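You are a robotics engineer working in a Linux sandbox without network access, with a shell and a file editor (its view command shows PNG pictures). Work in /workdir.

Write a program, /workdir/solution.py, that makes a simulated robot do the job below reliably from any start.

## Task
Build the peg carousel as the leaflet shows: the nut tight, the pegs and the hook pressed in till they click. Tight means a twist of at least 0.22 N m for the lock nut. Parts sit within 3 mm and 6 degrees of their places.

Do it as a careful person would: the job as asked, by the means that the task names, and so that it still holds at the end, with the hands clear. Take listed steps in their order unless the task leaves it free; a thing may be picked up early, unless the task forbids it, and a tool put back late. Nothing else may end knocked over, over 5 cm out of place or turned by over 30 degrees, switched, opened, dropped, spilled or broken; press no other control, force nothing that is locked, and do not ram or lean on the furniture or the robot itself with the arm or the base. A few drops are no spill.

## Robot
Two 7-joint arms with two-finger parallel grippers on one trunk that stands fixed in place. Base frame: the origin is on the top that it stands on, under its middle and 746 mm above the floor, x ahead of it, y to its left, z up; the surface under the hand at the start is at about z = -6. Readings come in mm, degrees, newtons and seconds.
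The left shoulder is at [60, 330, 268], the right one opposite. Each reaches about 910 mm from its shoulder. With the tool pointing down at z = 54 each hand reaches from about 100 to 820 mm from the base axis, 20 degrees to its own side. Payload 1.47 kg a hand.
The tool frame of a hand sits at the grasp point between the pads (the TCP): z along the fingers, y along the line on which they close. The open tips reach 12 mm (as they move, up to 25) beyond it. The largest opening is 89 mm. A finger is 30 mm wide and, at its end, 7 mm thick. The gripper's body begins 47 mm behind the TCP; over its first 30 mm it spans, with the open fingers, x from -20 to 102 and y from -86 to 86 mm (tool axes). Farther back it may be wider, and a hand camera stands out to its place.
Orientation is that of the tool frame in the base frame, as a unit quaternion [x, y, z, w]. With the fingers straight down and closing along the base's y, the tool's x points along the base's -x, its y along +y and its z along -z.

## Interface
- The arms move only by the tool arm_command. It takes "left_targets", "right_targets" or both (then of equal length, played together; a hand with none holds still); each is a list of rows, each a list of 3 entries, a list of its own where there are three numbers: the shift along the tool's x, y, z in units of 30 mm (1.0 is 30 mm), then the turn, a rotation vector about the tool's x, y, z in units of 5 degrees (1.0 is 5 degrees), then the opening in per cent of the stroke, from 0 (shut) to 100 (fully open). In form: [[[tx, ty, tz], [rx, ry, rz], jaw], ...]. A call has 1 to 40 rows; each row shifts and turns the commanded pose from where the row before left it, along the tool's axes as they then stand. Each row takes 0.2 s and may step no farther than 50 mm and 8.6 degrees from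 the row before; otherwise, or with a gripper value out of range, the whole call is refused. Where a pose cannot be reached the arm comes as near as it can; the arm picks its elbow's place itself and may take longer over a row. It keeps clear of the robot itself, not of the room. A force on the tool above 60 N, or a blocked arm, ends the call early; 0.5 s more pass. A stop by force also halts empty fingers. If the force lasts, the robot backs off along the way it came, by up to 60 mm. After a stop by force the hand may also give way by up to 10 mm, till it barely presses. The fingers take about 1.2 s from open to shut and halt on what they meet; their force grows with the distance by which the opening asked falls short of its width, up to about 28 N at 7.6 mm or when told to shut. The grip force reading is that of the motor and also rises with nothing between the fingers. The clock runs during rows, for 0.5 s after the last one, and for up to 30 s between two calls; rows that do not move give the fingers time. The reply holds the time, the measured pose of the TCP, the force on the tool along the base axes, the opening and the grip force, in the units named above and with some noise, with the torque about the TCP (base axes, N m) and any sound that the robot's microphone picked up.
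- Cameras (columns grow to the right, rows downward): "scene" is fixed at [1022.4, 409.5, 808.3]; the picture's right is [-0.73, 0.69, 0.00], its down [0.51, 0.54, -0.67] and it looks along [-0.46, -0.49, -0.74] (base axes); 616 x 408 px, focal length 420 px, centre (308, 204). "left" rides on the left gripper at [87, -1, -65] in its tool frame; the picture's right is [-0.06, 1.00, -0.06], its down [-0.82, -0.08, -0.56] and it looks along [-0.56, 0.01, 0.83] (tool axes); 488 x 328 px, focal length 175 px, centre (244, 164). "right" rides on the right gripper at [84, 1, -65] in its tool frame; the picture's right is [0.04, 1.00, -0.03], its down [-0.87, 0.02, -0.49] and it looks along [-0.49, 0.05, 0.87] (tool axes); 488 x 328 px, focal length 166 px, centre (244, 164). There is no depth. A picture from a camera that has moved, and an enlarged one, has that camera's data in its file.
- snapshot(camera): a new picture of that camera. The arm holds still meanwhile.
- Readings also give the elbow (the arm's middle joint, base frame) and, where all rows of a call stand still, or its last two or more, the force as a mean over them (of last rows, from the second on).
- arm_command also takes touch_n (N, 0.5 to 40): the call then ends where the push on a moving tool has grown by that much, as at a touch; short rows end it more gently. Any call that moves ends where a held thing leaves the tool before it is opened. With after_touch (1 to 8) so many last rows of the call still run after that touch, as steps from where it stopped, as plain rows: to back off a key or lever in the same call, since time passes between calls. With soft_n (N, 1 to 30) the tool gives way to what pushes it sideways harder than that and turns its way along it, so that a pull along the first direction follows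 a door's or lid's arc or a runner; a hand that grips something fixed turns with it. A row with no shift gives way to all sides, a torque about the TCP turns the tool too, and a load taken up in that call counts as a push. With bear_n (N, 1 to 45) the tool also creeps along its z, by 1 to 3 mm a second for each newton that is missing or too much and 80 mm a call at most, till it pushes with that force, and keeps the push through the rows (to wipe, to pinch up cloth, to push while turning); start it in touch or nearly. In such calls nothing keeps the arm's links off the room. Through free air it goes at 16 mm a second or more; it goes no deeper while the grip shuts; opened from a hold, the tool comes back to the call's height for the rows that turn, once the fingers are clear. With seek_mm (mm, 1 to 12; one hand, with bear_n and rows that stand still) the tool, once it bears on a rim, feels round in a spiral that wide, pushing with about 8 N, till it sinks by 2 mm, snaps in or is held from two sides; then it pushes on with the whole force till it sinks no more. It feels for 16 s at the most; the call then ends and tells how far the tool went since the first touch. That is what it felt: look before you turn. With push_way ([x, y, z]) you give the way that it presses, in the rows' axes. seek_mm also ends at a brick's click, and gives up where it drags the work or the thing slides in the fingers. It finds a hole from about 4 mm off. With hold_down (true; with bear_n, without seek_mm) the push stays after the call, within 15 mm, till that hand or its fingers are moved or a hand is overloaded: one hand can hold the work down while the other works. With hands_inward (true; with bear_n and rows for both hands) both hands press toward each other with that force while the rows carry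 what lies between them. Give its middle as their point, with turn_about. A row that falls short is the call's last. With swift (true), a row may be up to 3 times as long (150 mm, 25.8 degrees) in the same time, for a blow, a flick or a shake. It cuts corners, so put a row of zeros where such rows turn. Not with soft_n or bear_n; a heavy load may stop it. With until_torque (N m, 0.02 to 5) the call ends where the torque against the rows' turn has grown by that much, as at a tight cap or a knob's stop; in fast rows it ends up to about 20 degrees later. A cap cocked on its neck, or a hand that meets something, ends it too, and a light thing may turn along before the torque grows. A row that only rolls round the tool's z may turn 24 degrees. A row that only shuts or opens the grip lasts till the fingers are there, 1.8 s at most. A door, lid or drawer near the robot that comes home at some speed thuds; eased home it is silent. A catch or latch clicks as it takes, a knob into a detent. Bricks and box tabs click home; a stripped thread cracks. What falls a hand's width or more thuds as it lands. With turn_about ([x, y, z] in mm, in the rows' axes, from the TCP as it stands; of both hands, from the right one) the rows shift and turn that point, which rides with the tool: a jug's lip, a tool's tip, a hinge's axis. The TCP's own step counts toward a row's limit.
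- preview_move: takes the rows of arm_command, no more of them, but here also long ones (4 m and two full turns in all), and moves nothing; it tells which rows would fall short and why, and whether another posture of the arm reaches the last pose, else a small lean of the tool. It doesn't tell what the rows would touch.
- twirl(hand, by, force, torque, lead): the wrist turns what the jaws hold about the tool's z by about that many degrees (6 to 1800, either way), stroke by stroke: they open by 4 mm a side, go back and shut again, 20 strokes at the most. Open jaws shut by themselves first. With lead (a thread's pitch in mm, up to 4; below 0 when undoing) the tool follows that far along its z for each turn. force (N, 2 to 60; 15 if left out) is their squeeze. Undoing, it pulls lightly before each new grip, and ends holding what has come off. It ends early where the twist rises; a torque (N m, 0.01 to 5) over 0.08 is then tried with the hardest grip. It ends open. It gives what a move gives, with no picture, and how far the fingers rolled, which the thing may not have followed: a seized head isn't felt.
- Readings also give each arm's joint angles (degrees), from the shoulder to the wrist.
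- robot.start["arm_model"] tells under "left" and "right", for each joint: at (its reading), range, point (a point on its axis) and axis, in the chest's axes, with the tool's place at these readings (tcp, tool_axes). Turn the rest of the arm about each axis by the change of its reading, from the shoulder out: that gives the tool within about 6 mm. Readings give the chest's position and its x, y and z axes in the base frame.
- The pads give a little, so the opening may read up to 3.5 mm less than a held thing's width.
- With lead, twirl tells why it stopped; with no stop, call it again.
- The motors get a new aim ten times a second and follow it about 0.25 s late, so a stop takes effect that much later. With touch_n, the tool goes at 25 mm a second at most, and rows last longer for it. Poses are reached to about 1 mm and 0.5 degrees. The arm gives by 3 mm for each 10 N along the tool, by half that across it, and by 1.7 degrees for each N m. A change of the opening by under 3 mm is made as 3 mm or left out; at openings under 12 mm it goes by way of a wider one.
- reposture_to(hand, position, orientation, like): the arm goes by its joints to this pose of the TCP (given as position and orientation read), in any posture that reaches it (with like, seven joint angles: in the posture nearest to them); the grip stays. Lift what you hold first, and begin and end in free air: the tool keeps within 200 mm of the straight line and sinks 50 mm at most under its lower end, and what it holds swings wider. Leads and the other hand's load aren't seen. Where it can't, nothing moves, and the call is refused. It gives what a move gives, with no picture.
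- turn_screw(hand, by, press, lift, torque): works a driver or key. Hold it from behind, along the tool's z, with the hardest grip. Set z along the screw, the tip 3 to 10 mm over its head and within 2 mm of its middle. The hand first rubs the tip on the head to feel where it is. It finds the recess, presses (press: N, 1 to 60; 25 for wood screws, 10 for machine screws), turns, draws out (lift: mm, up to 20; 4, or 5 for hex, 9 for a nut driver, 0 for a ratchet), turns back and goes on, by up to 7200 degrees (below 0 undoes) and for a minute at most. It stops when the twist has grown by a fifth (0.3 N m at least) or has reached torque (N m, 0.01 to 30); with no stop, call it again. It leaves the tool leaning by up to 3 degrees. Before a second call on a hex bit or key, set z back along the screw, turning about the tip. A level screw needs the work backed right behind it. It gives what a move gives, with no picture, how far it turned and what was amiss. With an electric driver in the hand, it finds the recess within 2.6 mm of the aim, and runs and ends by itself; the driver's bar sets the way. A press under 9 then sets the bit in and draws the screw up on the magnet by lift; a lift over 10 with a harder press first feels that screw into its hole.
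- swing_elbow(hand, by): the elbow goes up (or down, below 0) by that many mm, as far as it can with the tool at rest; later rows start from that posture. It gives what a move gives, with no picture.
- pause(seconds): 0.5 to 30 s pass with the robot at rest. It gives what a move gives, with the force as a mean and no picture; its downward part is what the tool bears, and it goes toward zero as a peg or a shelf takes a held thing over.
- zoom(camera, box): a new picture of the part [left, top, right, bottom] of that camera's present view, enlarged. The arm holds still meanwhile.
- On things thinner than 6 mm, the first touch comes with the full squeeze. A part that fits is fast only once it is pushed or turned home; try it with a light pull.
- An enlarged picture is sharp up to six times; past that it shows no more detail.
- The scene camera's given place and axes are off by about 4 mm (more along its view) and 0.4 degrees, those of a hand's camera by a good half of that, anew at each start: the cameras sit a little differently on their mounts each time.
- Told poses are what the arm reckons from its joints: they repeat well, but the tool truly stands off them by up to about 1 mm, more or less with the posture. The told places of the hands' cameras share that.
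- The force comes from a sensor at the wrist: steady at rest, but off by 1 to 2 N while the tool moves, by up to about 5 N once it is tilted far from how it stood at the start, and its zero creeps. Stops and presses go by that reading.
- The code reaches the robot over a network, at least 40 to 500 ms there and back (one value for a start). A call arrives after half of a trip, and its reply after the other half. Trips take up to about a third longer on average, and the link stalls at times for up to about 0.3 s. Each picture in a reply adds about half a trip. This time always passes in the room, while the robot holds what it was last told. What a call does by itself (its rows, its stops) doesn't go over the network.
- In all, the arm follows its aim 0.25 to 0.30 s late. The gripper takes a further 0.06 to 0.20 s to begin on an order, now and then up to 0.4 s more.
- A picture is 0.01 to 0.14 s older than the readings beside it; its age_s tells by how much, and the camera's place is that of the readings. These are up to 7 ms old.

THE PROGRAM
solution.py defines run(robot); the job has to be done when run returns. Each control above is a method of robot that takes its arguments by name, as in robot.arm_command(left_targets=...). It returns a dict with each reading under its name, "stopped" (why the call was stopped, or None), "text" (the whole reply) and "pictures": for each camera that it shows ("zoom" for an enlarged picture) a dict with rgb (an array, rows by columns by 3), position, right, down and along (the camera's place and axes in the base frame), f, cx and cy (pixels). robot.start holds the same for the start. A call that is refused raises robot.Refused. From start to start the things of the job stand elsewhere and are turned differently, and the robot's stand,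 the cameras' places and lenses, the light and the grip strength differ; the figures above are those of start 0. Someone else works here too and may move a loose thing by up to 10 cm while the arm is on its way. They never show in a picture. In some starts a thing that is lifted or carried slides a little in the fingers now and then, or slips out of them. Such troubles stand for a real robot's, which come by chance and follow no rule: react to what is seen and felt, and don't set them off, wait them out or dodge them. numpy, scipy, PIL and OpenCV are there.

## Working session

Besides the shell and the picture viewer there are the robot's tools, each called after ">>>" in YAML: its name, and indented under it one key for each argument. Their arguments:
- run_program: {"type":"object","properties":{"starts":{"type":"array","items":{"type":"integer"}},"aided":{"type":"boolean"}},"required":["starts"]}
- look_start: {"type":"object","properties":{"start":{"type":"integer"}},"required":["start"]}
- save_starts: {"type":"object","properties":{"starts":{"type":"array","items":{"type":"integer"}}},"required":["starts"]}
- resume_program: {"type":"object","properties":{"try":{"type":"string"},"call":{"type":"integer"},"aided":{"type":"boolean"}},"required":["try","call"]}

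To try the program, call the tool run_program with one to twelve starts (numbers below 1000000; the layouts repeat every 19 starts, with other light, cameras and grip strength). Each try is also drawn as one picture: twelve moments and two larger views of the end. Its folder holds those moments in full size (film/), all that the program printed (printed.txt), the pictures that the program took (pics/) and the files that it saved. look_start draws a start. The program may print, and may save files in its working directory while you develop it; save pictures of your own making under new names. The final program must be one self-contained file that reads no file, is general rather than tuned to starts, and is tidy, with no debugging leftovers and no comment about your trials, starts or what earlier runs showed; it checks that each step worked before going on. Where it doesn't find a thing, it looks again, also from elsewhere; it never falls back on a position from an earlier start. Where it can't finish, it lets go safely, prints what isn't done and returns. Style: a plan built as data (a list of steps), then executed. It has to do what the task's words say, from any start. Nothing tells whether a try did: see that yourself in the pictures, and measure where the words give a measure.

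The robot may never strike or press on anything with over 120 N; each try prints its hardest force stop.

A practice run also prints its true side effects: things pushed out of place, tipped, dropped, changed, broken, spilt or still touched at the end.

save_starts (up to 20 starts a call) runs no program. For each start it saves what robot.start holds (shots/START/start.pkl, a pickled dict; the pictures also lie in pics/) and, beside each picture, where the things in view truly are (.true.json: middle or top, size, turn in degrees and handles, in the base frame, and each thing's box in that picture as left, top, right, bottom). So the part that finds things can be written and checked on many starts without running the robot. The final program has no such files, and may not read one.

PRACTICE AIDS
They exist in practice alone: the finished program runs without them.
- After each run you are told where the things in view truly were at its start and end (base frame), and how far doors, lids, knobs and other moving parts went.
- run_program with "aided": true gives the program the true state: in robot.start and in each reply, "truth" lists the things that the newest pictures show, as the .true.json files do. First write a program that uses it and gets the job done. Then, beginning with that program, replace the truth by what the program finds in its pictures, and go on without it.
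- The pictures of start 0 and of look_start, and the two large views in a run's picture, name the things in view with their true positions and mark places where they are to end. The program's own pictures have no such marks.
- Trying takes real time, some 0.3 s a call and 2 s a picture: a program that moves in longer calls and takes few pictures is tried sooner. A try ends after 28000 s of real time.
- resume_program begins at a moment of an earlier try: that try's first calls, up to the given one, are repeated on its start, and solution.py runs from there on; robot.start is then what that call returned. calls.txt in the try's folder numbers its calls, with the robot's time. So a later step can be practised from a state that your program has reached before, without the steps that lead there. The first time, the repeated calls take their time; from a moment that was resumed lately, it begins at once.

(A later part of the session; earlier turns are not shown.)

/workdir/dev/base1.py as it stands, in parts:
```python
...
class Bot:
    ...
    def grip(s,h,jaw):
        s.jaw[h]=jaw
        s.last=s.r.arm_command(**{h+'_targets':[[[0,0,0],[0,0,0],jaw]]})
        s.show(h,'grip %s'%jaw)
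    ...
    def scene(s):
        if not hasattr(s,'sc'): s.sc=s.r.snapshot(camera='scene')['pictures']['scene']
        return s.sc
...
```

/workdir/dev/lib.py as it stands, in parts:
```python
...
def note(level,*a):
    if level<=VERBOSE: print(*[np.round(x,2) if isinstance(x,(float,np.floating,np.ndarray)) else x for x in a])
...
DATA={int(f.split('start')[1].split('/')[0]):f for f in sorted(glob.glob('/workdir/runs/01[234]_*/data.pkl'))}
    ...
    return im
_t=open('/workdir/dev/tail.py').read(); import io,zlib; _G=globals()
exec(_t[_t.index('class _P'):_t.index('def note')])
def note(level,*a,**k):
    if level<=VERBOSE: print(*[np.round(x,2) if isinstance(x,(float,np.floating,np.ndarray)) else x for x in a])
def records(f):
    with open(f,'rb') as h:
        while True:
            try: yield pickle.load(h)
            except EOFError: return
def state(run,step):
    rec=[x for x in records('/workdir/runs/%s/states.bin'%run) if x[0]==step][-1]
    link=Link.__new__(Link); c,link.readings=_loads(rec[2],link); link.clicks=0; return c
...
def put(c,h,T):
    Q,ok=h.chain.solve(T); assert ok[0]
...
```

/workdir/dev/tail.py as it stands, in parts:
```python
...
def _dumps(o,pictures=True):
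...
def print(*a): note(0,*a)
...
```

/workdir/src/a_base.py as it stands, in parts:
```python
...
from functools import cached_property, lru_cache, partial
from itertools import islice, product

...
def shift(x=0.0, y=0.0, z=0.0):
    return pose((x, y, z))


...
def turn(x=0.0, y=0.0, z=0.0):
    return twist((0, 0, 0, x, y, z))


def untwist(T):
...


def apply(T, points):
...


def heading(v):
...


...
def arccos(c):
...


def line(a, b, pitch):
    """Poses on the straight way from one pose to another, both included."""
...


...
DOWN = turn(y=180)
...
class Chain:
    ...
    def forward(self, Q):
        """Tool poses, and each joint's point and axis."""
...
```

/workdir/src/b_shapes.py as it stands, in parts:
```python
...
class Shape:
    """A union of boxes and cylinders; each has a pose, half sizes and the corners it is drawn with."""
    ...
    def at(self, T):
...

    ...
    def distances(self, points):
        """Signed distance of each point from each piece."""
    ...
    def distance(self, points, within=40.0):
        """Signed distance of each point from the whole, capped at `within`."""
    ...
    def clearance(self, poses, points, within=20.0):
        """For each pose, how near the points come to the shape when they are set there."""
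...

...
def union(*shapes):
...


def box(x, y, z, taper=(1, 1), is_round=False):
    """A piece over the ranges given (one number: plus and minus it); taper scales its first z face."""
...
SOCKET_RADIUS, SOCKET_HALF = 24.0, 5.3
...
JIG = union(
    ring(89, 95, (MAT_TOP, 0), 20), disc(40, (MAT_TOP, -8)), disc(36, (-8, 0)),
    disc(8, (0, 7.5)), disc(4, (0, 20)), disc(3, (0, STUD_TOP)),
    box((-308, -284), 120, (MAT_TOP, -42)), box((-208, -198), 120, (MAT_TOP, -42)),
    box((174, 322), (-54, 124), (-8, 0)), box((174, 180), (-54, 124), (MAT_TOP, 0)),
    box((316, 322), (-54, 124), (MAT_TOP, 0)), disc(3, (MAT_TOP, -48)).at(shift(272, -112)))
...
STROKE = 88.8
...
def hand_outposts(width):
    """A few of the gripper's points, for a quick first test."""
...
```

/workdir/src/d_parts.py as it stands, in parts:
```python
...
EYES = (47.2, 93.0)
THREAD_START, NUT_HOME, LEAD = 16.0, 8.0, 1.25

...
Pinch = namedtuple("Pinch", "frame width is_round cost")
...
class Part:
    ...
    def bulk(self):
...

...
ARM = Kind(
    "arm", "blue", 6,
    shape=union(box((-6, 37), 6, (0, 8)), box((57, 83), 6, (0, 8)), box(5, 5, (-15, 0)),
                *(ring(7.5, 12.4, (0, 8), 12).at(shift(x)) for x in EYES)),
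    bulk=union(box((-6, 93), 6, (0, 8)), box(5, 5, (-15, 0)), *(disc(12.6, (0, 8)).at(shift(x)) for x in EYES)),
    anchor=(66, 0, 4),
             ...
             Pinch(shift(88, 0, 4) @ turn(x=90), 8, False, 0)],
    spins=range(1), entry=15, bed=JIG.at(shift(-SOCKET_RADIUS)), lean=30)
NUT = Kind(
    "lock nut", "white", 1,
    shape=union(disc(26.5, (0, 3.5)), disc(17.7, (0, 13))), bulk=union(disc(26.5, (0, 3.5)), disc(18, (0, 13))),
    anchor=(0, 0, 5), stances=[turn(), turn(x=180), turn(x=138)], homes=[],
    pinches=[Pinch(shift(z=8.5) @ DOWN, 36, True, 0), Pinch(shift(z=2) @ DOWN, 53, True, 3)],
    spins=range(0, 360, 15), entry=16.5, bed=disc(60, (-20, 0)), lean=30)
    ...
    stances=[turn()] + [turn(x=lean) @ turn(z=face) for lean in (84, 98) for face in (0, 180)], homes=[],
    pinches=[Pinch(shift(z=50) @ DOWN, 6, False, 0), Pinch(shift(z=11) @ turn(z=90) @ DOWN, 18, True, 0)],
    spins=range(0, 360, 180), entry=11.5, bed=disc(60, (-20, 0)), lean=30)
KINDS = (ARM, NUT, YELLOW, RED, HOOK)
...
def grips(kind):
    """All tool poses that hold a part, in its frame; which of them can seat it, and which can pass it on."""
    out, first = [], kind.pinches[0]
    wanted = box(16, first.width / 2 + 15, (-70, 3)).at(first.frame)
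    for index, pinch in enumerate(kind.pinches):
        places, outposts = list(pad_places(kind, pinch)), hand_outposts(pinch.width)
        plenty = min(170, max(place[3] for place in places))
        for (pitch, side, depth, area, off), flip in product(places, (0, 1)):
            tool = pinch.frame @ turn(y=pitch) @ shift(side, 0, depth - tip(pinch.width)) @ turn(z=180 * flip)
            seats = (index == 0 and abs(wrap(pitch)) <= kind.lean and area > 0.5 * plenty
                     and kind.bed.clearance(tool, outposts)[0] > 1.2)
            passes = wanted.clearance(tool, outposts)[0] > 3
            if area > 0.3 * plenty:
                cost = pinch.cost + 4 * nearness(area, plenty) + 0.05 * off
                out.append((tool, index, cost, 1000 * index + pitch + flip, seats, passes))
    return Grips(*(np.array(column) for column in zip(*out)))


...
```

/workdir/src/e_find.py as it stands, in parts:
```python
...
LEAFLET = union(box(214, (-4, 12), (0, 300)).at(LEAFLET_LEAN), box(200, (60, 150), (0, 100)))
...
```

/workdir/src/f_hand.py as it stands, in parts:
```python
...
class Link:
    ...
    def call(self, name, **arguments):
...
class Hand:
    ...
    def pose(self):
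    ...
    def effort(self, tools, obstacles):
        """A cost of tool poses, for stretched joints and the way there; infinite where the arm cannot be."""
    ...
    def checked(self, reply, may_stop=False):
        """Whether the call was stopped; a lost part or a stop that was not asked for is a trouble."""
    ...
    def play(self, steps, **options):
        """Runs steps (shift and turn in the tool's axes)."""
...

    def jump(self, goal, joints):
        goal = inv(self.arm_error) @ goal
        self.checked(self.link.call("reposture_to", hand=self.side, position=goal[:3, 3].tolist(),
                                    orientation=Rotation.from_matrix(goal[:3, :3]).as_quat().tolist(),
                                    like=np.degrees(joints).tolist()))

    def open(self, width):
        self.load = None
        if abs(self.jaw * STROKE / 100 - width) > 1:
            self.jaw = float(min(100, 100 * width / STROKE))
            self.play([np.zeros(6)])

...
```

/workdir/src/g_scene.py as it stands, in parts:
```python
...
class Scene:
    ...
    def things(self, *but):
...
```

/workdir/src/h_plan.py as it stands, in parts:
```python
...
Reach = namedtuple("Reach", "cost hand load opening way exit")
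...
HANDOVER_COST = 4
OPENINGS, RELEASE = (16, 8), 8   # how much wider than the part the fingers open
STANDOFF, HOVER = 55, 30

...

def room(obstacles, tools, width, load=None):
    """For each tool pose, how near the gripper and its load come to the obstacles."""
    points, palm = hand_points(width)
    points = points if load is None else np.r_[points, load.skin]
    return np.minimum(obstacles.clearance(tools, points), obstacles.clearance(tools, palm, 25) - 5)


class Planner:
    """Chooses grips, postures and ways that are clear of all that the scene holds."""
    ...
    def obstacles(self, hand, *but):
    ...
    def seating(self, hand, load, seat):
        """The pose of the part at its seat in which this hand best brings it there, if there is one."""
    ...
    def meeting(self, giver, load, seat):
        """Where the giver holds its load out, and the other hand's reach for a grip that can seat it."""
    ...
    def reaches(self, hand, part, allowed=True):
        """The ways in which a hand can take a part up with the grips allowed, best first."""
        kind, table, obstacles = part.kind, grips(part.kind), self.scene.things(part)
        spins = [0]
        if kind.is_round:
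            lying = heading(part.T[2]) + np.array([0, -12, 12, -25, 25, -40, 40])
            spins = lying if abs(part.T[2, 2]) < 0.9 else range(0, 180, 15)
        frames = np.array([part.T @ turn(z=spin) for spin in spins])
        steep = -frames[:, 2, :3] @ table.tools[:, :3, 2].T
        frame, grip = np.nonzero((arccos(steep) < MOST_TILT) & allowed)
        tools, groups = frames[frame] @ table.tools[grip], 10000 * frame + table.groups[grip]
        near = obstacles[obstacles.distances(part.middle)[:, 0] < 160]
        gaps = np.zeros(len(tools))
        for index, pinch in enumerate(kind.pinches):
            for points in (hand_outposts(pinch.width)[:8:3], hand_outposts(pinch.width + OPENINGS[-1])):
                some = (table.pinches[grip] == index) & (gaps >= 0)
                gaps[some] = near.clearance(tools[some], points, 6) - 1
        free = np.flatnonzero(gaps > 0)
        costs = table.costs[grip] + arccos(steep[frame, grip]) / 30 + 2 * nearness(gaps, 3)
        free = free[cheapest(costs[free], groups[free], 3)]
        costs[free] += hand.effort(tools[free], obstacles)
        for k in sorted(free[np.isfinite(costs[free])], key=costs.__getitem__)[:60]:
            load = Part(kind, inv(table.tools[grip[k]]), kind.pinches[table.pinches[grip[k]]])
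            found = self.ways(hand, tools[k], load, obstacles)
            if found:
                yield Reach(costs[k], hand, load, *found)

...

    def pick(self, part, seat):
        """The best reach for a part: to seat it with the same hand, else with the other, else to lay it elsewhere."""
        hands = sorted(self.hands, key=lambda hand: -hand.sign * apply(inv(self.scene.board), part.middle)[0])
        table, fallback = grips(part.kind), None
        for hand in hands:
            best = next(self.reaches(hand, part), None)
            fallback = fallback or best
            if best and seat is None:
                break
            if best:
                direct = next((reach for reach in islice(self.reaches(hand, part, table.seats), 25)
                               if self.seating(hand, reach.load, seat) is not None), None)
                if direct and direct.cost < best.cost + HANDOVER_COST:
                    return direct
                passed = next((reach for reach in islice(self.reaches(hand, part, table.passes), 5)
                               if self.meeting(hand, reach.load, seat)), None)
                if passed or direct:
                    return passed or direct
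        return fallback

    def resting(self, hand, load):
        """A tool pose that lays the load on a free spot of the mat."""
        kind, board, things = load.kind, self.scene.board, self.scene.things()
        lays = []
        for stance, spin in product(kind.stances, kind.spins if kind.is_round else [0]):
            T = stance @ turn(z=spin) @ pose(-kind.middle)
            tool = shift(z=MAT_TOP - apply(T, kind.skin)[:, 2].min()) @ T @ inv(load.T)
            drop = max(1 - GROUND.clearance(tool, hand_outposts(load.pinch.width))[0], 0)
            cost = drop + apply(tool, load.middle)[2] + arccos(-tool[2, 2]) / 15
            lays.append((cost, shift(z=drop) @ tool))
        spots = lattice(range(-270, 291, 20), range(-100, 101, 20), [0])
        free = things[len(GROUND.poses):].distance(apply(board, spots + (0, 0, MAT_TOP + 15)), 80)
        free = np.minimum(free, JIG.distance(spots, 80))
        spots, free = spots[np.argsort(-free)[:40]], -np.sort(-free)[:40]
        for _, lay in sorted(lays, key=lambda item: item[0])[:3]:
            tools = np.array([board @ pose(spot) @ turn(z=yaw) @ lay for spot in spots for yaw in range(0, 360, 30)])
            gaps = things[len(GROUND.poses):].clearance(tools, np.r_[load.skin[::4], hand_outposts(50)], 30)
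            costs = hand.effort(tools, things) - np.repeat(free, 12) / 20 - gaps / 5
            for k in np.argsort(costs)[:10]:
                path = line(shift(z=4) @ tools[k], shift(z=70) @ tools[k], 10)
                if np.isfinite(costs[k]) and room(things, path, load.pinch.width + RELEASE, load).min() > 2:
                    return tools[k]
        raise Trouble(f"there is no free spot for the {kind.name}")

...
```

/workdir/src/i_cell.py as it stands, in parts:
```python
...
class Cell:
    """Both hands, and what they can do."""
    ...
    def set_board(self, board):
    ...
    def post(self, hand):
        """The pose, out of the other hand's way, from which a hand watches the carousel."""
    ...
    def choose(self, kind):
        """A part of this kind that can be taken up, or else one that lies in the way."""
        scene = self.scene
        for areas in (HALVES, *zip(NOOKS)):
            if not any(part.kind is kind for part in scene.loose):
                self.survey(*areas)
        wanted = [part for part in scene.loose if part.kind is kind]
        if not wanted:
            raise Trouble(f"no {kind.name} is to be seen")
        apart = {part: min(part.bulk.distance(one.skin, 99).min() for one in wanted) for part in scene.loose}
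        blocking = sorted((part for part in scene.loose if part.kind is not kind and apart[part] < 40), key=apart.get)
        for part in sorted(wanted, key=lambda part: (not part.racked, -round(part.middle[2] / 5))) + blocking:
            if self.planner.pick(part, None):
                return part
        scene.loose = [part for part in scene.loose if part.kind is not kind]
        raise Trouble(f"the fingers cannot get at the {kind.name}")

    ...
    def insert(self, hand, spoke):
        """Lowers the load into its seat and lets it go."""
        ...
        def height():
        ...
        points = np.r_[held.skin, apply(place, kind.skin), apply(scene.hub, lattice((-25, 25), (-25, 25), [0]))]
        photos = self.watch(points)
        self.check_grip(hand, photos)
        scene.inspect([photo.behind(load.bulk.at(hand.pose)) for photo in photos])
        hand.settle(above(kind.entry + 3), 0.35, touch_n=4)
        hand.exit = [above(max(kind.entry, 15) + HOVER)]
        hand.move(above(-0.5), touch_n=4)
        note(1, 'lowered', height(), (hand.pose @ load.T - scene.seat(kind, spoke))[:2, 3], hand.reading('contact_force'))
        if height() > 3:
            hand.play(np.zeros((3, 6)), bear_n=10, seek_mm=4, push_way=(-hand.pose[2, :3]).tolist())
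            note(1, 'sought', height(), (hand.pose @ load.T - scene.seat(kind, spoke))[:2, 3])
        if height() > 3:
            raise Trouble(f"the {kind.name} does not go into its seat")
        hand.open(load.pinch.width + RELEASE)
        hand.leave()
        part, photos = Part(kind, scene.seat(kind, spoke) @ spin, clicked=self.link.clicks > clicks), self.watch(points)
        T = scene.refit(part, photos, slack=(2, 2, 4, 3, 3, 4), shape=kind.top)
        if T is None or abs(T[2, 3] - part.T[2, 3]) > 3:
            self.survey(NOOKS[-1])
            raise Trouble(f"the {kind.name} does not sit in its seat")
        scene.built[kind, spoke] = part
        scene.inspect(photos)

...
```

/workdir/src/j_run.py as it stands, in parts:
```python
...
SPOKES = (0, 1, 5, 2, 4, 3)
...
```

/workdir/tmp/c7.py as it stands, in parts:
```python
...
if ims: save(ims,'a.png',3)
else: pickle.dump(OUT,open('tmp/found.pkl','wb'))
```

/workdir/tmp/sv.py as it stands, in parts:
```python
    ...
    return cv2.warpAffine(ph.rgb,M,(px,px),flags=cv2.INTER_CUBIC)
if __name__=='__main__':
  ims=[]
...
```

View /workdir/tmp/a.png

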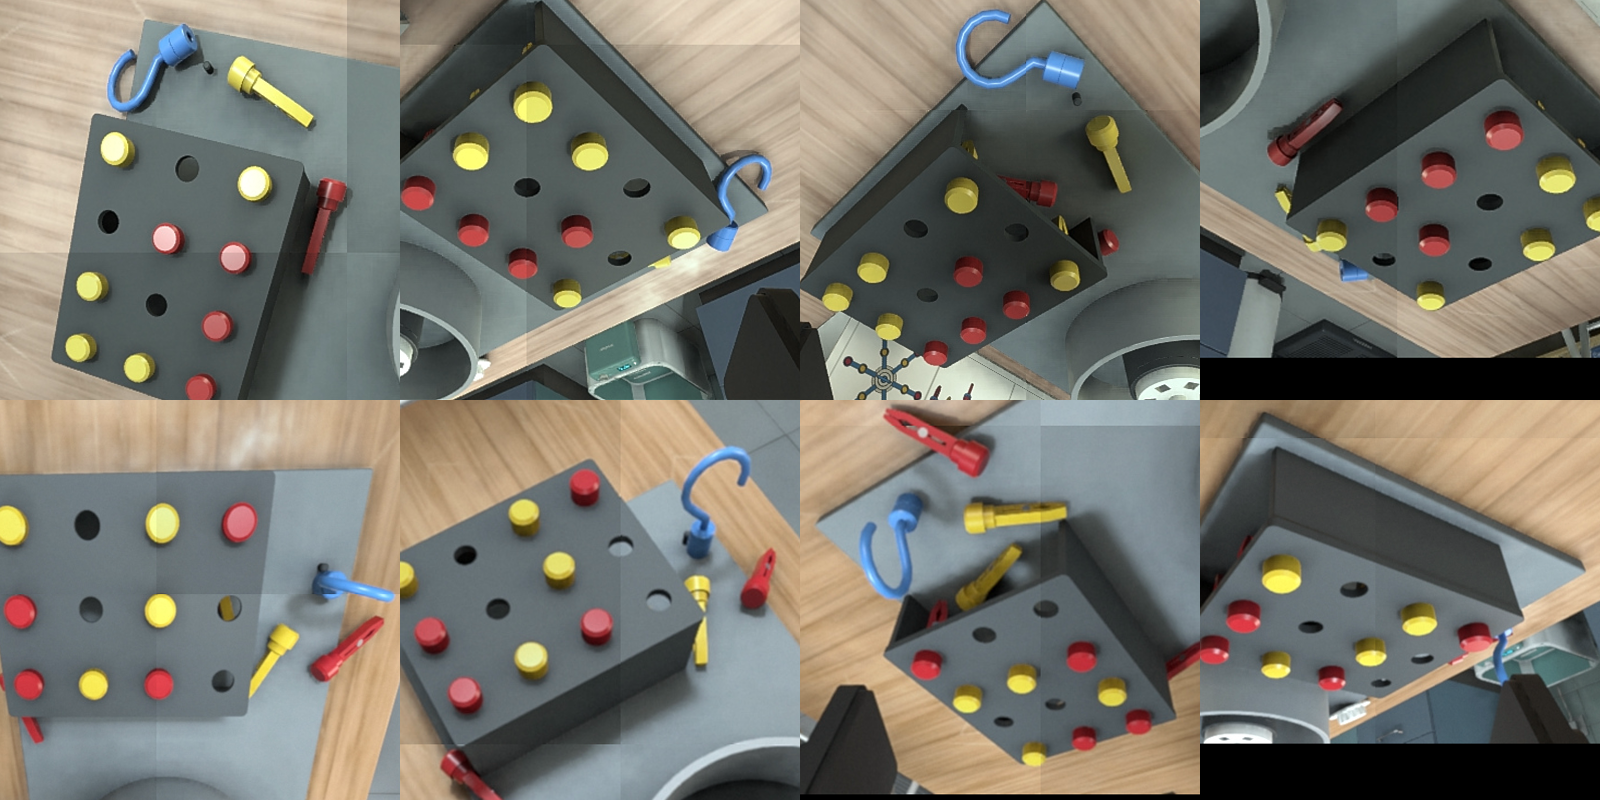

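```bash
cd /workdir && export OMP_NUM_THREADS=1 OPENBLAS_NUM_THREADS=1; python - <<'E'
s=open('src/d_parts.py').read()
s=s.replace("spins=range(1), entry=15, bed=JIG.at(shift(-SOCKET_RADIUS)), lean=30)","""spins=range(1), entry=15, lean=30,
    bed=union(JIG, *(box((18, 130), 7, (0, 8)).at(turn(z=yaw)) for yaw in (-60, 60))).at(shift(-SOCKET_RADIUS)))""")
s=s.replace("kind.bed.clearance(tool, outposts)[0] > 1.2)","kind.bed.clearance(tool, np.r_[outposts, hand_outposts(pinch.width + RELEASE)])[0] > 1.2)")
s=s.replace("THREAD_START, NUT_HOME","OPENINGS, RELEASE = (16, 8), 8   # how much wider than a part the fingers open\nTHREAD_START, NUT_HOME",1)
s=s.replace("Pinch(shift(z=11) @ turn(z=90) @ DOWN, 18, True, 0)],","Pinch(shift(z=11) @ turn(z=90) @ DOWN, 18, True, 0),\n             Pinch(shift(z=57) @ turn(z=90) @ DOWN, 46, False, 2)],")
open('src/d_parts.py','w').write(s)

s=open('src/f_hand.py').read()
a=s.index("    def jump("); b=s.index("    def open(")
s=s[:a]+'''    def jump(self, goal, joints, splits=2):
        """Swings to a posture by the joints, in two halves if the robot does not take it as one."""
        half = (self.joints + joints) / 2
        between, told = self.chain.forward(half[None])[0][0], inv(self.arm_error) @ goal
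        try:
            reply = self.link.call("reposture_to", hand=self.side, position=told[:3, 3].tolist(),
                                   orientation=Rotation.from_matrix(told[:3, :3]).as_quat().tolist(),
                                   like=np.degrees(joints).tolist())
        except Trouble:
            note(1, 'split', np.degrees(self.joints), np.degrees(joints), self.pose[:3, 3], between[:3, 3], goal[:3, 3])
            if not splits:
                raise
            self.jump(between, half, splits - 1)
            self.jump(goal, joints, splits - 1)
        else:
            self.checked(reply)

'''+s[b:]
open('src/f_hand.py','w').write(s)

s=open('src/h_plan.py').read()
s=s.replace("OPENINGS, RELEASE = (16, 8), 8   # how much wider than the part the fingers open\n","")
a=s.index("        for k in sorted(free["); b=s.index("    def pick(")
s=s[:a]+'''        exits = self.exits(part, obstacles)
        for k in sorted(free[np.isfinite(costs[free])], key=costs.__getitem__)[:60]:
            load = Part(kind, inv(table.tools[grip[k]]), kind.pinches[table.pinches[grip[k]]])
            found = self.ways(hand, tools[k], load.pinch.width, part, obstacles, exits)
            if found:
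                yield Reach(costs[k], hand, load, *found)

    def exits(self, part, obstacles):
        """The series of shifts by which a part itself can come away: straight up, or aside and then up."""
        gaps = obstacles.distances(part.skin).min(1)
        touching, around = obstacles[(gaps > -3) & (gaps < 1.5)], obstacles[(gaps >= 1.5) & (gaps < 120)]
        sideways = [(self.scene.board @ turn(z=yaw))[:3, 0] for yaw in range(0, 360, 45) if not part.racked]
        series = [[(0, 0, 70)]] + [[far * way + (0, 0, z) for z in (5, 70)] for far in (20, 45, 75) for way in sideways]
        free = []
        for shifts in series:
            path = trace([pose()] + [pose(step) for step in shifts])
            if around.clearance(path, part.skin).min() > 0.5 and (
                    part.racked or touching.clearance(path, part.skin).min() > -2):
                free.append(shifts)
        return free

    def ways(self, hand, tool, width, part, obstacles, exits):
        """The opening, the way in and the way out for a grip, if it has them."""
        def first_free(series, things, opening):
            for shifts in series:
                way = np.array([tool] + [pose(step) @ tool for step in shifts])
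                path = trace(way)
                if (things.clearance(path, hand_outposts(opening)).min() > 0.7 and room(things, path, opening).min() > 0.7
                        and np.isfinite(hand.effort(way, obstacles)).all()):
                    return way
            return None

        for opening in (min(width + extra, int(STROKE)) for extra in OPENINGS):
            if room(obstacles, tool, opening)[0] > 0.9 and room(obstacles, tool, width)[0] > 0.9:
                way_in = first_free([[-70 * tool[:3, 2]], [(0, 0, 70)], *exits], union(obstacles, part.bulk), opening)
                way_out = None if way_in is None else first_free(exits, obstacles, width)
                if way_out is not None:
                    return opening, way_in[::-1], way_out[1:]
        return None

'''+s[b:]
s=s.replace('''def room(''','''def trace(way):
    """Closely spaced poses along a way, without its first."""
    return np.concatenate([line(a, b, 6)[1:] for a, b in zip(way, way[1:])])


def room(''')
s=s.replace('''            T = stance @ turn(z=spin) @ pose(-kind.middle)
''','''            T = stance @ turn(z=spin) @ pose(-kind.middle)
            pointing = (T @ inv(load.T))[:3, 2]
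            T = turn(y=max(arccos(-pointing[2]) - 55, 0)) @ turn(z=-heading(pointing)) @ T
''')
open('src/h_plan.py','w').write(s)

s=open('src/i_cell.py').read()
a=s.index("        apart = {part"); b=s.index("        scene.loose = [part for part in scene.loose if part.kind is not kind]")
s=s[:a]+'''        part = self.planner.easiest(wanted) or self.planner.in_the_way(wanted)
        if part:
            return part
'''+s[b:]
s=s.replace('''            hand.play(np.zeros((3, 6)), bear_n=10, seek_mm=4, push_way=(-hand.pose[2, :3]).tolist())
''','''            seek = {"seek_mm": 4} if height() > kind.entry / 2 else {}
            hand.play(np.zeros((5, 6)), bear_n=9, push_way=(-hand.pose[2, :3]).tolist(), **seek)
''').replace('''        if height() > 3:
            seek''','''        if height() > 2:
            seek''').replace('''        if height() > 3:
            raise''','''        if height() > 4:
            raise''').replace("abs(T[2, 3] - part.T[2, 3]) > 3:","abs(T[2, 3] - part.T[2, 3]) > 4:")
open('src/i_cell.py','w').write(s)
s=open('src/h_plan.py').read()
s=s.replace('''    def resting(''','''    def easiest(self, parts):
        """Of parts of one kind, the one to take next: upright arms first, but lying pegs while there is most room."""
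        order = sorted(parts, key=lambda part: round(part.T[2, 2]) * (-1 if part.kind is ARM else 1))
        return next((part for part in order if self.pick(part, None)), None)

    def in_the_way(self, wanted):
        """A loose part that can be taken up and, alone or with others, keeps the fingers from a wanted one."""
        for count, part in product((1, 2, 3), wanted):
            gaps = {other: other.bulk.distance(part.skin, 70).min() for other in self.scene.loose if other is not part}
            near = sorted((other for other in gaps if gaps[other] < 70), key=lambda other: gaps[other] + 30 * other.racked)
            for group in combinations(near[:4], count):
                cleared = copy(self.scene)
                cleared.loose = [other for other in self.scene.loose if other not in group]
                if Planner(cleared, self.hands).pick(part, None):
                    for other in group:
                        if self.pick(other, None):
                            return other
        return None

    def resting(''')
open('src/h_plan.py','w').write(s)
E
sed -i 's/^from itertools import islice/from itertools import combinations, islice/' src/a_base.py; sed -i 's/^SPOKES = .*/SPOKES = (3, 4, 2, 5, 1, 0)/' src/j_run.py
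cat > tmp/p1.py <<'E'
import sys; sys.path.insert(0,'/workdir/dev')
import lib
from lib import *
F=pickle.load(open('tmp/found.pkl','rb')); K={k.name:k for k in KINDS}
class R: pass
def mk(st):
    rs=[r for r in sorted(glob.glob('runs/*_start*/states.bin')) if int(r.split('start')[1].split('/')[0])%19==st and any(x[0]==3 for x in records(r))]
    if rs: c=state(rs[-1].split('/')[1],3)
    elif st in F:
        d=pickle.load(open(DATA[st],'rb')); r=R(); r.start=dict(d['start']); c=Cell(r)
        B,leaf,parts,cl=F[st]; c.set_board(B); c.scene.furniture=[LEAFLET.at(leaf)]+[Shape(*x) for x in cl]
        c.scene.loose=[Part(K[n],T) for n,T in parts]
        for p in c.scene.loose: p.racked=any(norm(untwist(inv(B@h)@p.T))<4 for h in p.kind.homes)
    else: return None
    for h in c.hands: put(c,h,c.post(h))
    c.real=bool(rs); return c
if __name__=='__main__':
  for st in [int(a) for a in sys.argv[1:]] or range(19):
    c=mk(st)
    if c is None: continue
    s=c.scene; pl=c.planner; out=[]; t0=time.time()
    for kind in KINDS:
        for spoke in SPOKES[:kind.count]:
            seat=s.seat(kind,spoke)
            for att in range(5):
              t=time.time(); w=[p for p in s.loose if p.kind is kind]; keep=list(s.loose)
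              if not w: break
              try:
                p=c.choose(kind); r=pl.pick(p,seat if p.kind is kind else None); s.loose.remove(p)
                mode='MOVE' if p.kind is not kind else 'D' if pl.seating(r.hand,r.load,seat) is not None else 'H' if pl.meeting(r.hand,r.load,seat) else 'RELAY'
                if not(mode=='D' and r.cost<2.5 or mode=='H' and r.cost<2.5): out.append('%s%s:%s%s w%d t%d c%.1f'%(p.kind.name[0],'*'*p.racked,r.hand.side[0],mode,r.load.pinch.width,arccos(-r.way[0][2,2]),r.cost))
                if mode in 'DH': break
                s.loose.append(Part(p.kind,pl.resting(r.hand,r.load)@r.load.T))
              except Trouble as e:
                s.loose=keep; out.append('FAIL '+str(e)[-22:]+str([apply(inv(s.board),q.middle).round().tolist() for q in w])); open('tmp/fail%d%s.bin'%(st,kind.name[0]),'wb').write(lib._dumps((c,c.link.readings),False)); break
            s.built[kind,spoke]=Part(kind,seat if kind is not NUT else seat@shift(z=-8))
    print(st,'R'*c.real,'%.0fs'%(time.time()-t0),' | '.join(out),flush=True)
E
(python tmp/p1.py 0 1 2 3 4 5 6 7 > tmp/o1 2>&1 &) ; timeout 550 python tmp/p1.py 9 11 12 13 14 17 18 2>&1; sleep 15; cat tmp/o1
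```

```text
9  21s a:rH w25 t4 c2.5 | y:lRELAY w66 t4 c5.1 | r:lH w8 t23 c3.0
11 R 19s a:rRELAY w25 t0 c3.6 | FAIL  get at the yellow peg[[226.0, 144.0, -57.0]] | r:lRELAY w20 t9 c1.7 | r:rD w20 t31 c3.6 | FAIL cannot get at the hook[[197.0, -101.0, -52.0]]
12  20s h:lMOVE w6 t0 c0.9 | y:lRELAY w20 t2 c0.5 | r:lH w8 t26 c2.7 | h:rD w6 t56 c3.0
13  13s r:lH w8 t25 c3.1 | h:lH w46 t7 c2.8
14 R 21s a:rRELAY w12 t15 c0.9 | y:lRELAY w66 t5 c3.8 | r:lRELAY w8 t9 c0.7 | r:lRELAY w8 t3 c0.6
17 R 37s y:lRELAY w20 t13 c1.8 | FAIL  get at the yellow peg[[238.0, -49.0, -35.0]] | r:lH w8 t25 c3.6
18  22s r:lMOVE w20 t16 c3.1 | h:lMOVE w18 t5 c0.4 | r:lRELAY w20 t14 c4.1
0 R 20s a:rRELAY w12 t6 c0.6 | a:rRELAY w12 t16 c1.0 | a:rH w25 t1 c3.4 | y:lH w8 t24 c4.2 | y:lH w8 t28 c4.1 | r*:rD w20 t14 c3.8
1 R 32s a:rRELAY w12 t6 c0.7 | y:lRELAY w66 t2 c2.9 | h:lMOVE w18 t19 c2.8 | r:lMOVE w66 t5 c2.6 | FAIL  get at the yellow peg[[230.0, -72.0, -49.0]] | FAIL not get at the red peg[[188.0, -68.0, -52.0]]
2  19s r:lRELAY w20 t5 c0.8 | h:lMOVE w6 t0 c0.8 | r:lRELAY w20 t7 c0.8 | r:rD w20 t32 c3.4 | h:lD w6 t56 c2.7
3  21s y:lD w20 t38 c3.9 | h:lMOVE w6 t0 c0.8 | r:lH w8 t40 c4.0 | FAIL not get at the red peg[[154.0, 23.0, -48.0]] | h:lD w6 t55 c2.8
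4  18s a:rD w12 t23 c3.8 | y:lRELAY w20 t25 c1.5 | y:lRELAY w20 t41 c5.8 | y:lD w20 t62 c4.3 | r:lRELAY w66 t5 c3.3 | h:lH w46 t6 c5.1
5  20s a:rRELAY w12 t0 c2.5 | a:rH w25 t0 c3.3 | h:lMOVE w6 t0 c0.8 | r:lH w8 t25 c3.3 | h:lD w6 t55 c2.9
6 R 18s a:rH w25 t2 c5.0 | r:lRELAY w66 t7 c3.9 | FAIL not get at the red peg[[249.0, -31.0, -52.0]] | h:lH w18 t22 c4.6
7  17s a:lD w12 t33 c3.4 | FAIL  cannot get at the arm[[-360.0, -104.0, -57.0]] | h:lMOVE w6 t0 c0.9 | r:lRELAY w8 t3 c0.5 | h:lD w6 t55 c2.8
```

```bash
cd /workdir; wc -l src/*.py; cat src/f_hand.py src/g_scene.py
```

```text
  137 src/a_base.py
  155 src/b_shapes.py
  177 src/c_photo.py
  143 src/d_parts.py
  156 src/e_find.py
  192 src/f_hand.py
   78 src/g_scene.py
  309 src/h_plan.py
  371 src/i_cell.py
   48 src/j_run.py
 1766 total


# ---------------------------------------------------------------- one hand

class Link:
    """The robot, its latest readings and the number of clicks heard so far."""

    def __init__(self, robot):
        self.robot, self.readings, self.clicks = robot, robot.start, 0

    def call(self, name, **arguments):
        try:
            reply = getattr(self.robot, name)(**arguments)
        except self.robot.Refused as reason:
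            raise Trouble(f"{name} was refused: {reason}") from None
        if "left_position" in reply:
            self.readings = reply
        self.clicks += any(sound in str(reply.get("heard")) for sound in ("snap", "click"))
        return reply


class Hand:
    """One arm with its gripper and camera.

    load is the part held, with its pose in the tool's frame; exit lists the poses that lead back to free air.
    """

    def __init__(self, link, side):
        self.link, self.side, self.sign = link, side, 1 if side == "left" else -1
        self.chain = Chain(link.readings, side)
        self.shoulder = self.chain.points[0]
        self.first = link.readings["pictures"][side]
        self.mount = inv(self.chain.tool) @ camera_pose(self.first)
        self.arm_error, self.camera_error = np.eye(4), np.eye(4)
        self.white, self.wood = np.full(3, 230.0), None
        self.jaw, self.load, self.exit = 100.0, None, []

    def reading(self, name):
        return np.array(self.link.readings[f"{self.side}_{name}"], float)

    @property
    def pose(self):
        return self.arm_error @ read_pose(self.link.readings, self.side)

    @property
    def width(self):
        return int(round(float(self.reading("gripper_width"))))

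    @property
    def joints(self):
        return np.radians(self.reading("joint angles"))

    @property
    def shape(self):
        forearm = (disc(50, 50).at(pose(point)) for point in self.forearm(self.joints[None])[0])
        return union(union(PALM, fingers(self.width)).at(self.pose), *forearm)

    @property
    def plumb(self):
        """The way to push for a force straight down: under load the arm gives way outward."""
        inward = (self.shoulder - self.pose[:3, 3]) * (1, 1, 0)
        return 0.27 * inward / norm(inward) - (0, 0, 0.96)

    def forearm(self, Q):
        """Points from the elbow to the wrist, for each posture."""
        points = self.chain.forward(Q)[1]
        return np.linspace(points[:, 3], points[:, 5], 6, axis=1)

    def arm_room(self, obstacles, Q):
        return obstacles.distance(self.forearm(Q), 80).min(1) - 70

    def effort(self, tools, obstacles):
        """A cost of tool poses, for stretched joints and the way there; infinite where the arm cannot be."""
        Q, reached = self.chain.solve(tools)
        elbow, wrist, roll = np.degrees(np.abs(Q[:, [3, 5, 6]])).T
        awkward = np.maximum(45 - elbow, 0) / 15 + np.maximum(25 - wrist, 0) / 10 + np.maximum(roll - 135, 0) / 25
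        cost = awkward + 0.25 * np.abs(Q - self.joints).max(1)
        return np.where(reached & (self.arm_room(obstacles, Q) > 0), cost, np.inf)

    def checked(self, reply, may_stop=False):
        """Whether the call was stopped; a lost part or a stop that was not asked for is a trouble."""
        if self.load and self.width < 3:
            lost, self.load = self.load, None
            raise Trouble(f"the {lost.kind.name} slipped out of the fingers")
        if reply["stopped"] and not may_stop:
            raise Trouble(f"the {self.side} arm was stopped: {reply['stopped']}")
        return bool(reply["stopped"])

    def play(self, steps, **options):
        """Runs steps (shift and turn in the tool's axes)."""
        rows = [[(step[:3] / 30).tolist(), (step[3:] / 5).tolist(), self.jaw] for step in np.array(steps, float)]
        return self.checked(self.link.call("arm_command", **{self.side + "_targets": rows}, **options), bool(options))

    def move(self, goal, **options):
        """Goes straight to a pose; tells whether a touch ended the move."""
        way = untwist(inv(self.pose) @ goal)
        count = int(max(norm(way[:3]) / 40, norm(way[3:]) / 8)) + 1
        return self.play([np.r_[way[:3] @ twist(way * k / count)[:3, :3], way[3:]] / count for k in range(count)],
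                         **options)

    def settle(self, goal, within, **options):
        """Goes to a pose and corrects what the arm lags behind."""
        for _ in range(4):
            way = untwist(inv(self.pose) @ goal)
            if max(norm(way[:3]), norm(way[3:])) < within:
                break
            if self.move(goal if norm(way) > 3 else self.pose @ twist(0.7 * way), **options):
                return True
        return False

    def roll(self, angle, pace, **options):
        """Turns about the tool's z, by at most so many degrees a row."""
        count = int(np.ceil(abs(angle) / pace))
        return count > 0 and self.play([(0, 0, 0, 0, 0, angle / count)] * count, **options)

    def enter(self, way):
        """Feels along a way from free air to a grip."""
        self.settle(way[0], 1.5)
        for here, goal in zip(way, way[1:]):
            self.exit.insert(0, here)
            self.settle(goal, 0.6, touch_n=5)
            if norm(self.pose[:3, 3] - goal[:3, 3]) > 3:
                raise Trouble(f"the {self.side} hand met something on its way")

    def leave(self):
        """Goes back to free air."""
        while self.exit:
            if self.settle(self.exit.pop(0), 4, touch_n=14) and self.load:
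                raise Trouble(f"the {self.load.kind.name} is caught")

    def jump(self, goal, joints, splits=2):
        """Swings to a posture by the joints, in two halves if the robot does not take it as one."""
        half = (self.joints + joints) / 2
        between, told = self.chain.forward(half[None])[0][0], inv(self.arm_error) @ goal
        try:
            reply = self.link.call("reposture_to", hand=self.side, position=told[:3, 3].tolist(),
                                   orientation=Rotation.from_matrix(told[:3, :3]).as_quat().tolist(),
                                   like=np.degrees(joints).tolist())
        except Trouble:
            note(1, 'split', np.degrees(self.joints), np.degrees(joints), self.pose[:3, 3], between[:3, 3], goal[:3, 3])
            if not splits:
                raise
            self.jump(between, half, splits - 1)
            self.jump(goal, joints, splits - 1)
        else:
            self.checked(reply)

    def open(self, width):
        self.load = None
        if abs(self.jaw * STROKE / 100 - width) > 1:
            self.jaw = float(min(100, 100 * width / STROKE))
            self.play([np.zeros(6)])

    def grasp(self, part, pinch):
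        """Shuts the fingers on a part, and checks by their opening that they hold it as meant."""
        self.open(0)
        if not -3.5 <= self.width - pinch.width <= (7 if pinch.is_round and pinch.width < 10 else 2.5):
            found = self.width
            self.open(max(found, pinch.width) + 10)
            raise Trouble(f"the fingers shut to {found} mm on the {part.kind.name}, not {pinch.width} mm")
        self.load = Part(part.kind, squared(inv(self.pose) @ part.T, pinch), pinch)

    def facing(self, point, distance, azimuth, polar, spin=0.0, gaze=20.0):
        """The tool pose whose camera sees a point from that direction, gaze degrees off the tool's z."""
        sight = pose(point) @ turn(z=azimuth) @ turn(y=polar) @ shift(z=distance) @ turn(x=180)
        return sight @ turn(z=spin) @ turn(y=gaze) @ pose(-self.mount[:3, 3])

    def view(self, tool):
        """The camera's whole view at a tool pose, with the fingers in it."""
        return Photo(self.first["rgb"], self.first["f"], (self.first["cx"], self.first["cy"]),
                     tool @ self.mount @ self.camera_error, screens=union(PALM[:1], fingers(self.width)).at(tool))

    def photograph(self, points, tiles=1, margin=15):
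        """An enlarged picture that holds the points, put together from tiles by tiles pictures."""
        view = self.view(self.pose)
        pixels, border = view.project(points), margin * view.scale(points)[:, None]
        pixels = np.clip(np.r_[pixels - border, pixels + border], 0, view.size)
        zoom = min(6.0, tiles * (view.size / (np.ptp(pixels, axis=0) + 1e-6)).min())
        tile = view.size / max(zoom, tiles + 0.02)
        corner = np.clip((pixels.min(0) + pixels.max(0) - tiles * tile) / 2, 0, view.size - tiles * tile - 1e-6)
        f, centre = view.f * view.size[0] / tile[0], (view.centre + 0.5 - corner) * view.size / tile
        pieces = []
        for row, column in product(range(tiles), repeat=2):
            low = corner + tile * (column, row)
            picture = self.link.call("zoom", camera=self.side, box=np.r_[low, low + tile].tolist())["pictures"]["zoom"]
            k = f / picture["f"]
            offset = centre - 0.5 - view.size * (column, row) - k * (np.array([picture["cx"], picture["cy"]]) - 0.5)
            pieces.append(cv2.warpAffine(picture["rgb"], np.c_[k * np.eye(2), offset], view.size.tolist(),
                                         borderMode=cv2.BORDER_REPLICATE))
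        rgb = np.vstack([np.hstack(pieces[k:k + tiles]) for k in range(0, len(pieces), tiles)])
        return Photo(rgb, f, centre, self.arm_error @ camera_pose(picture) @ self.camera_error,
                     self.white, self.wood or 0.0, view.screens)


# ---------------------------------------------------------------- what is where

class Scene:
    """The board and the things round it, the loose parts, and the parts built in by (kind, spoke)."""

    def __init__(self, board):
        self.board = self.hub = board
        self.jig = union(GROUND, JIG).at(board)
        self.furniture = None
        self.loose, self.built = [], {}

    @property
    def solids(self):
        """What is not a part. Until the leaflet has been seen, the room behind the board is kept clear."""
        unknown = [LEAFLET.at(self.board @ shift(x, 160, TABLE_TOP)) for x in (-110, 110)]
        return union(self.jig, *(self.furniture or unknown))

    @property
    def parts(self):
        return self.loose + list(self.built.values())

    @property
    def arms(self):
        return {spoke: part for (kind, spoke), part in self.built.items() if kind is ARM}

    def things(self, *but):
        return union(self.solids, *(part.bulk for part in self.parts if part not in but))

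    def seat(self, kind, spoke):
        """The pose in which a part is let go on the carousel."""
        if kind is ARM:
            return self.hub @ turn(z=60 * spoke) @ shift(SOCKET_RADIUS)
        if kind in (NUT, HOOK):
            return self.hub @ shift(z=THREAD_START if kind is NUT else NUT_HOME + 13)
        return self.arms[spoke].T @ shift(EYES[kind is RED], 0, 8)

    def refit(self, part, photos, **options):
        """A part's pose in these photos, or None if they show that it is not near where it was."""
        kind, others = part.kind, self.things(part)
        photos = [photo.behind(others) for photo in photos]
        fits = [locate(Part(kind, part.T @ turn(z=spin)), photos, **options)
                for spin in (range(0, 180, 30) if kind in (YELLOW, RED) else [0])]
        T, met = max(fits, key=lambda fit: fit[1].mean())
        note(2, 'refit', kind.name, met.mean(), len(met), untwist(inv(part.T) @ T), keep=(kind, part.T, T, photos))
        if len(met) < 30:
            return part.T
        if kind.is_round:
            T = T @ turn(z=heading((inv(T) @ part.T)[:, 0]))
        return T if met.mean() > 0.5 else None

    def inspect(self, photos):
        """Follows the carousel, which may turn in its cup, and the arms, which have play in their sockets."""
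        arms, before = self.arms, self.hub
        if arms:
            bars = np.concatenate([apply(arm.T, lattice((25, 35, 62, 70, 78), (-4, 4), [8])) for arm in arms.values()])
            turns = [self.hub @ turn(z=angle) for angle in sorted(range(-28, 29, 4), key=abs)]
            scores = [shown(photos, "blue", apply(T @ inv(before), bars)) for T in turns]
            self.hub = turns[np.argmax(scores) if max(scores) > scores[0] + 0.15 else 0]
        if len(arms) < ARM.count:
            things = union(self.jig, *(arm.bulk.at(self.hub @ inv(before)) for arm in arms.values()))
            T, met = fit_edges(socket_outline, [photo.layers("white") for photo in photos], self.hub,
                               [photo.behind(things) for photo in photos], (1, 1, 0.1, 0.01, 0.01, 4), (3, 2, 1, 0.7))
            note(2, 'hub', met.mean(), len(met), untwist(inv(self.hub) @ T))
            self.hub = T if met.mean() > 0.55 and len(met) > 30 else self.hub
        for part in self.built.values():
            part.T = self.hub @ inv(before) @ part.T
        for arm in arms.values():
            T = self.refit(arm, photos, slack=(0.7, 0.7, 0.05, 0.01, 0.01, 2), reaches=(5, 3, 2, 1), pivot=arm.T)
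            arm.T = arm.T if T is None else T
        if len(arms) == ARM.count:
            tenons = apply(inv(self.hub), [arms[spoke].T[:3, 3] for spoke in range(6)])
            middle = tenons.mean(0) * (1, 1, 0)
            self.hub = self.hub @ pose(middle) @ turn(z=wrap(heading((tenons - middle).T), 60).mean())
        for (kind, spoke), part in self.built.items():
            if kind in (YELLOW, RED):
                part.T = self.seat(kind, spoke)
```

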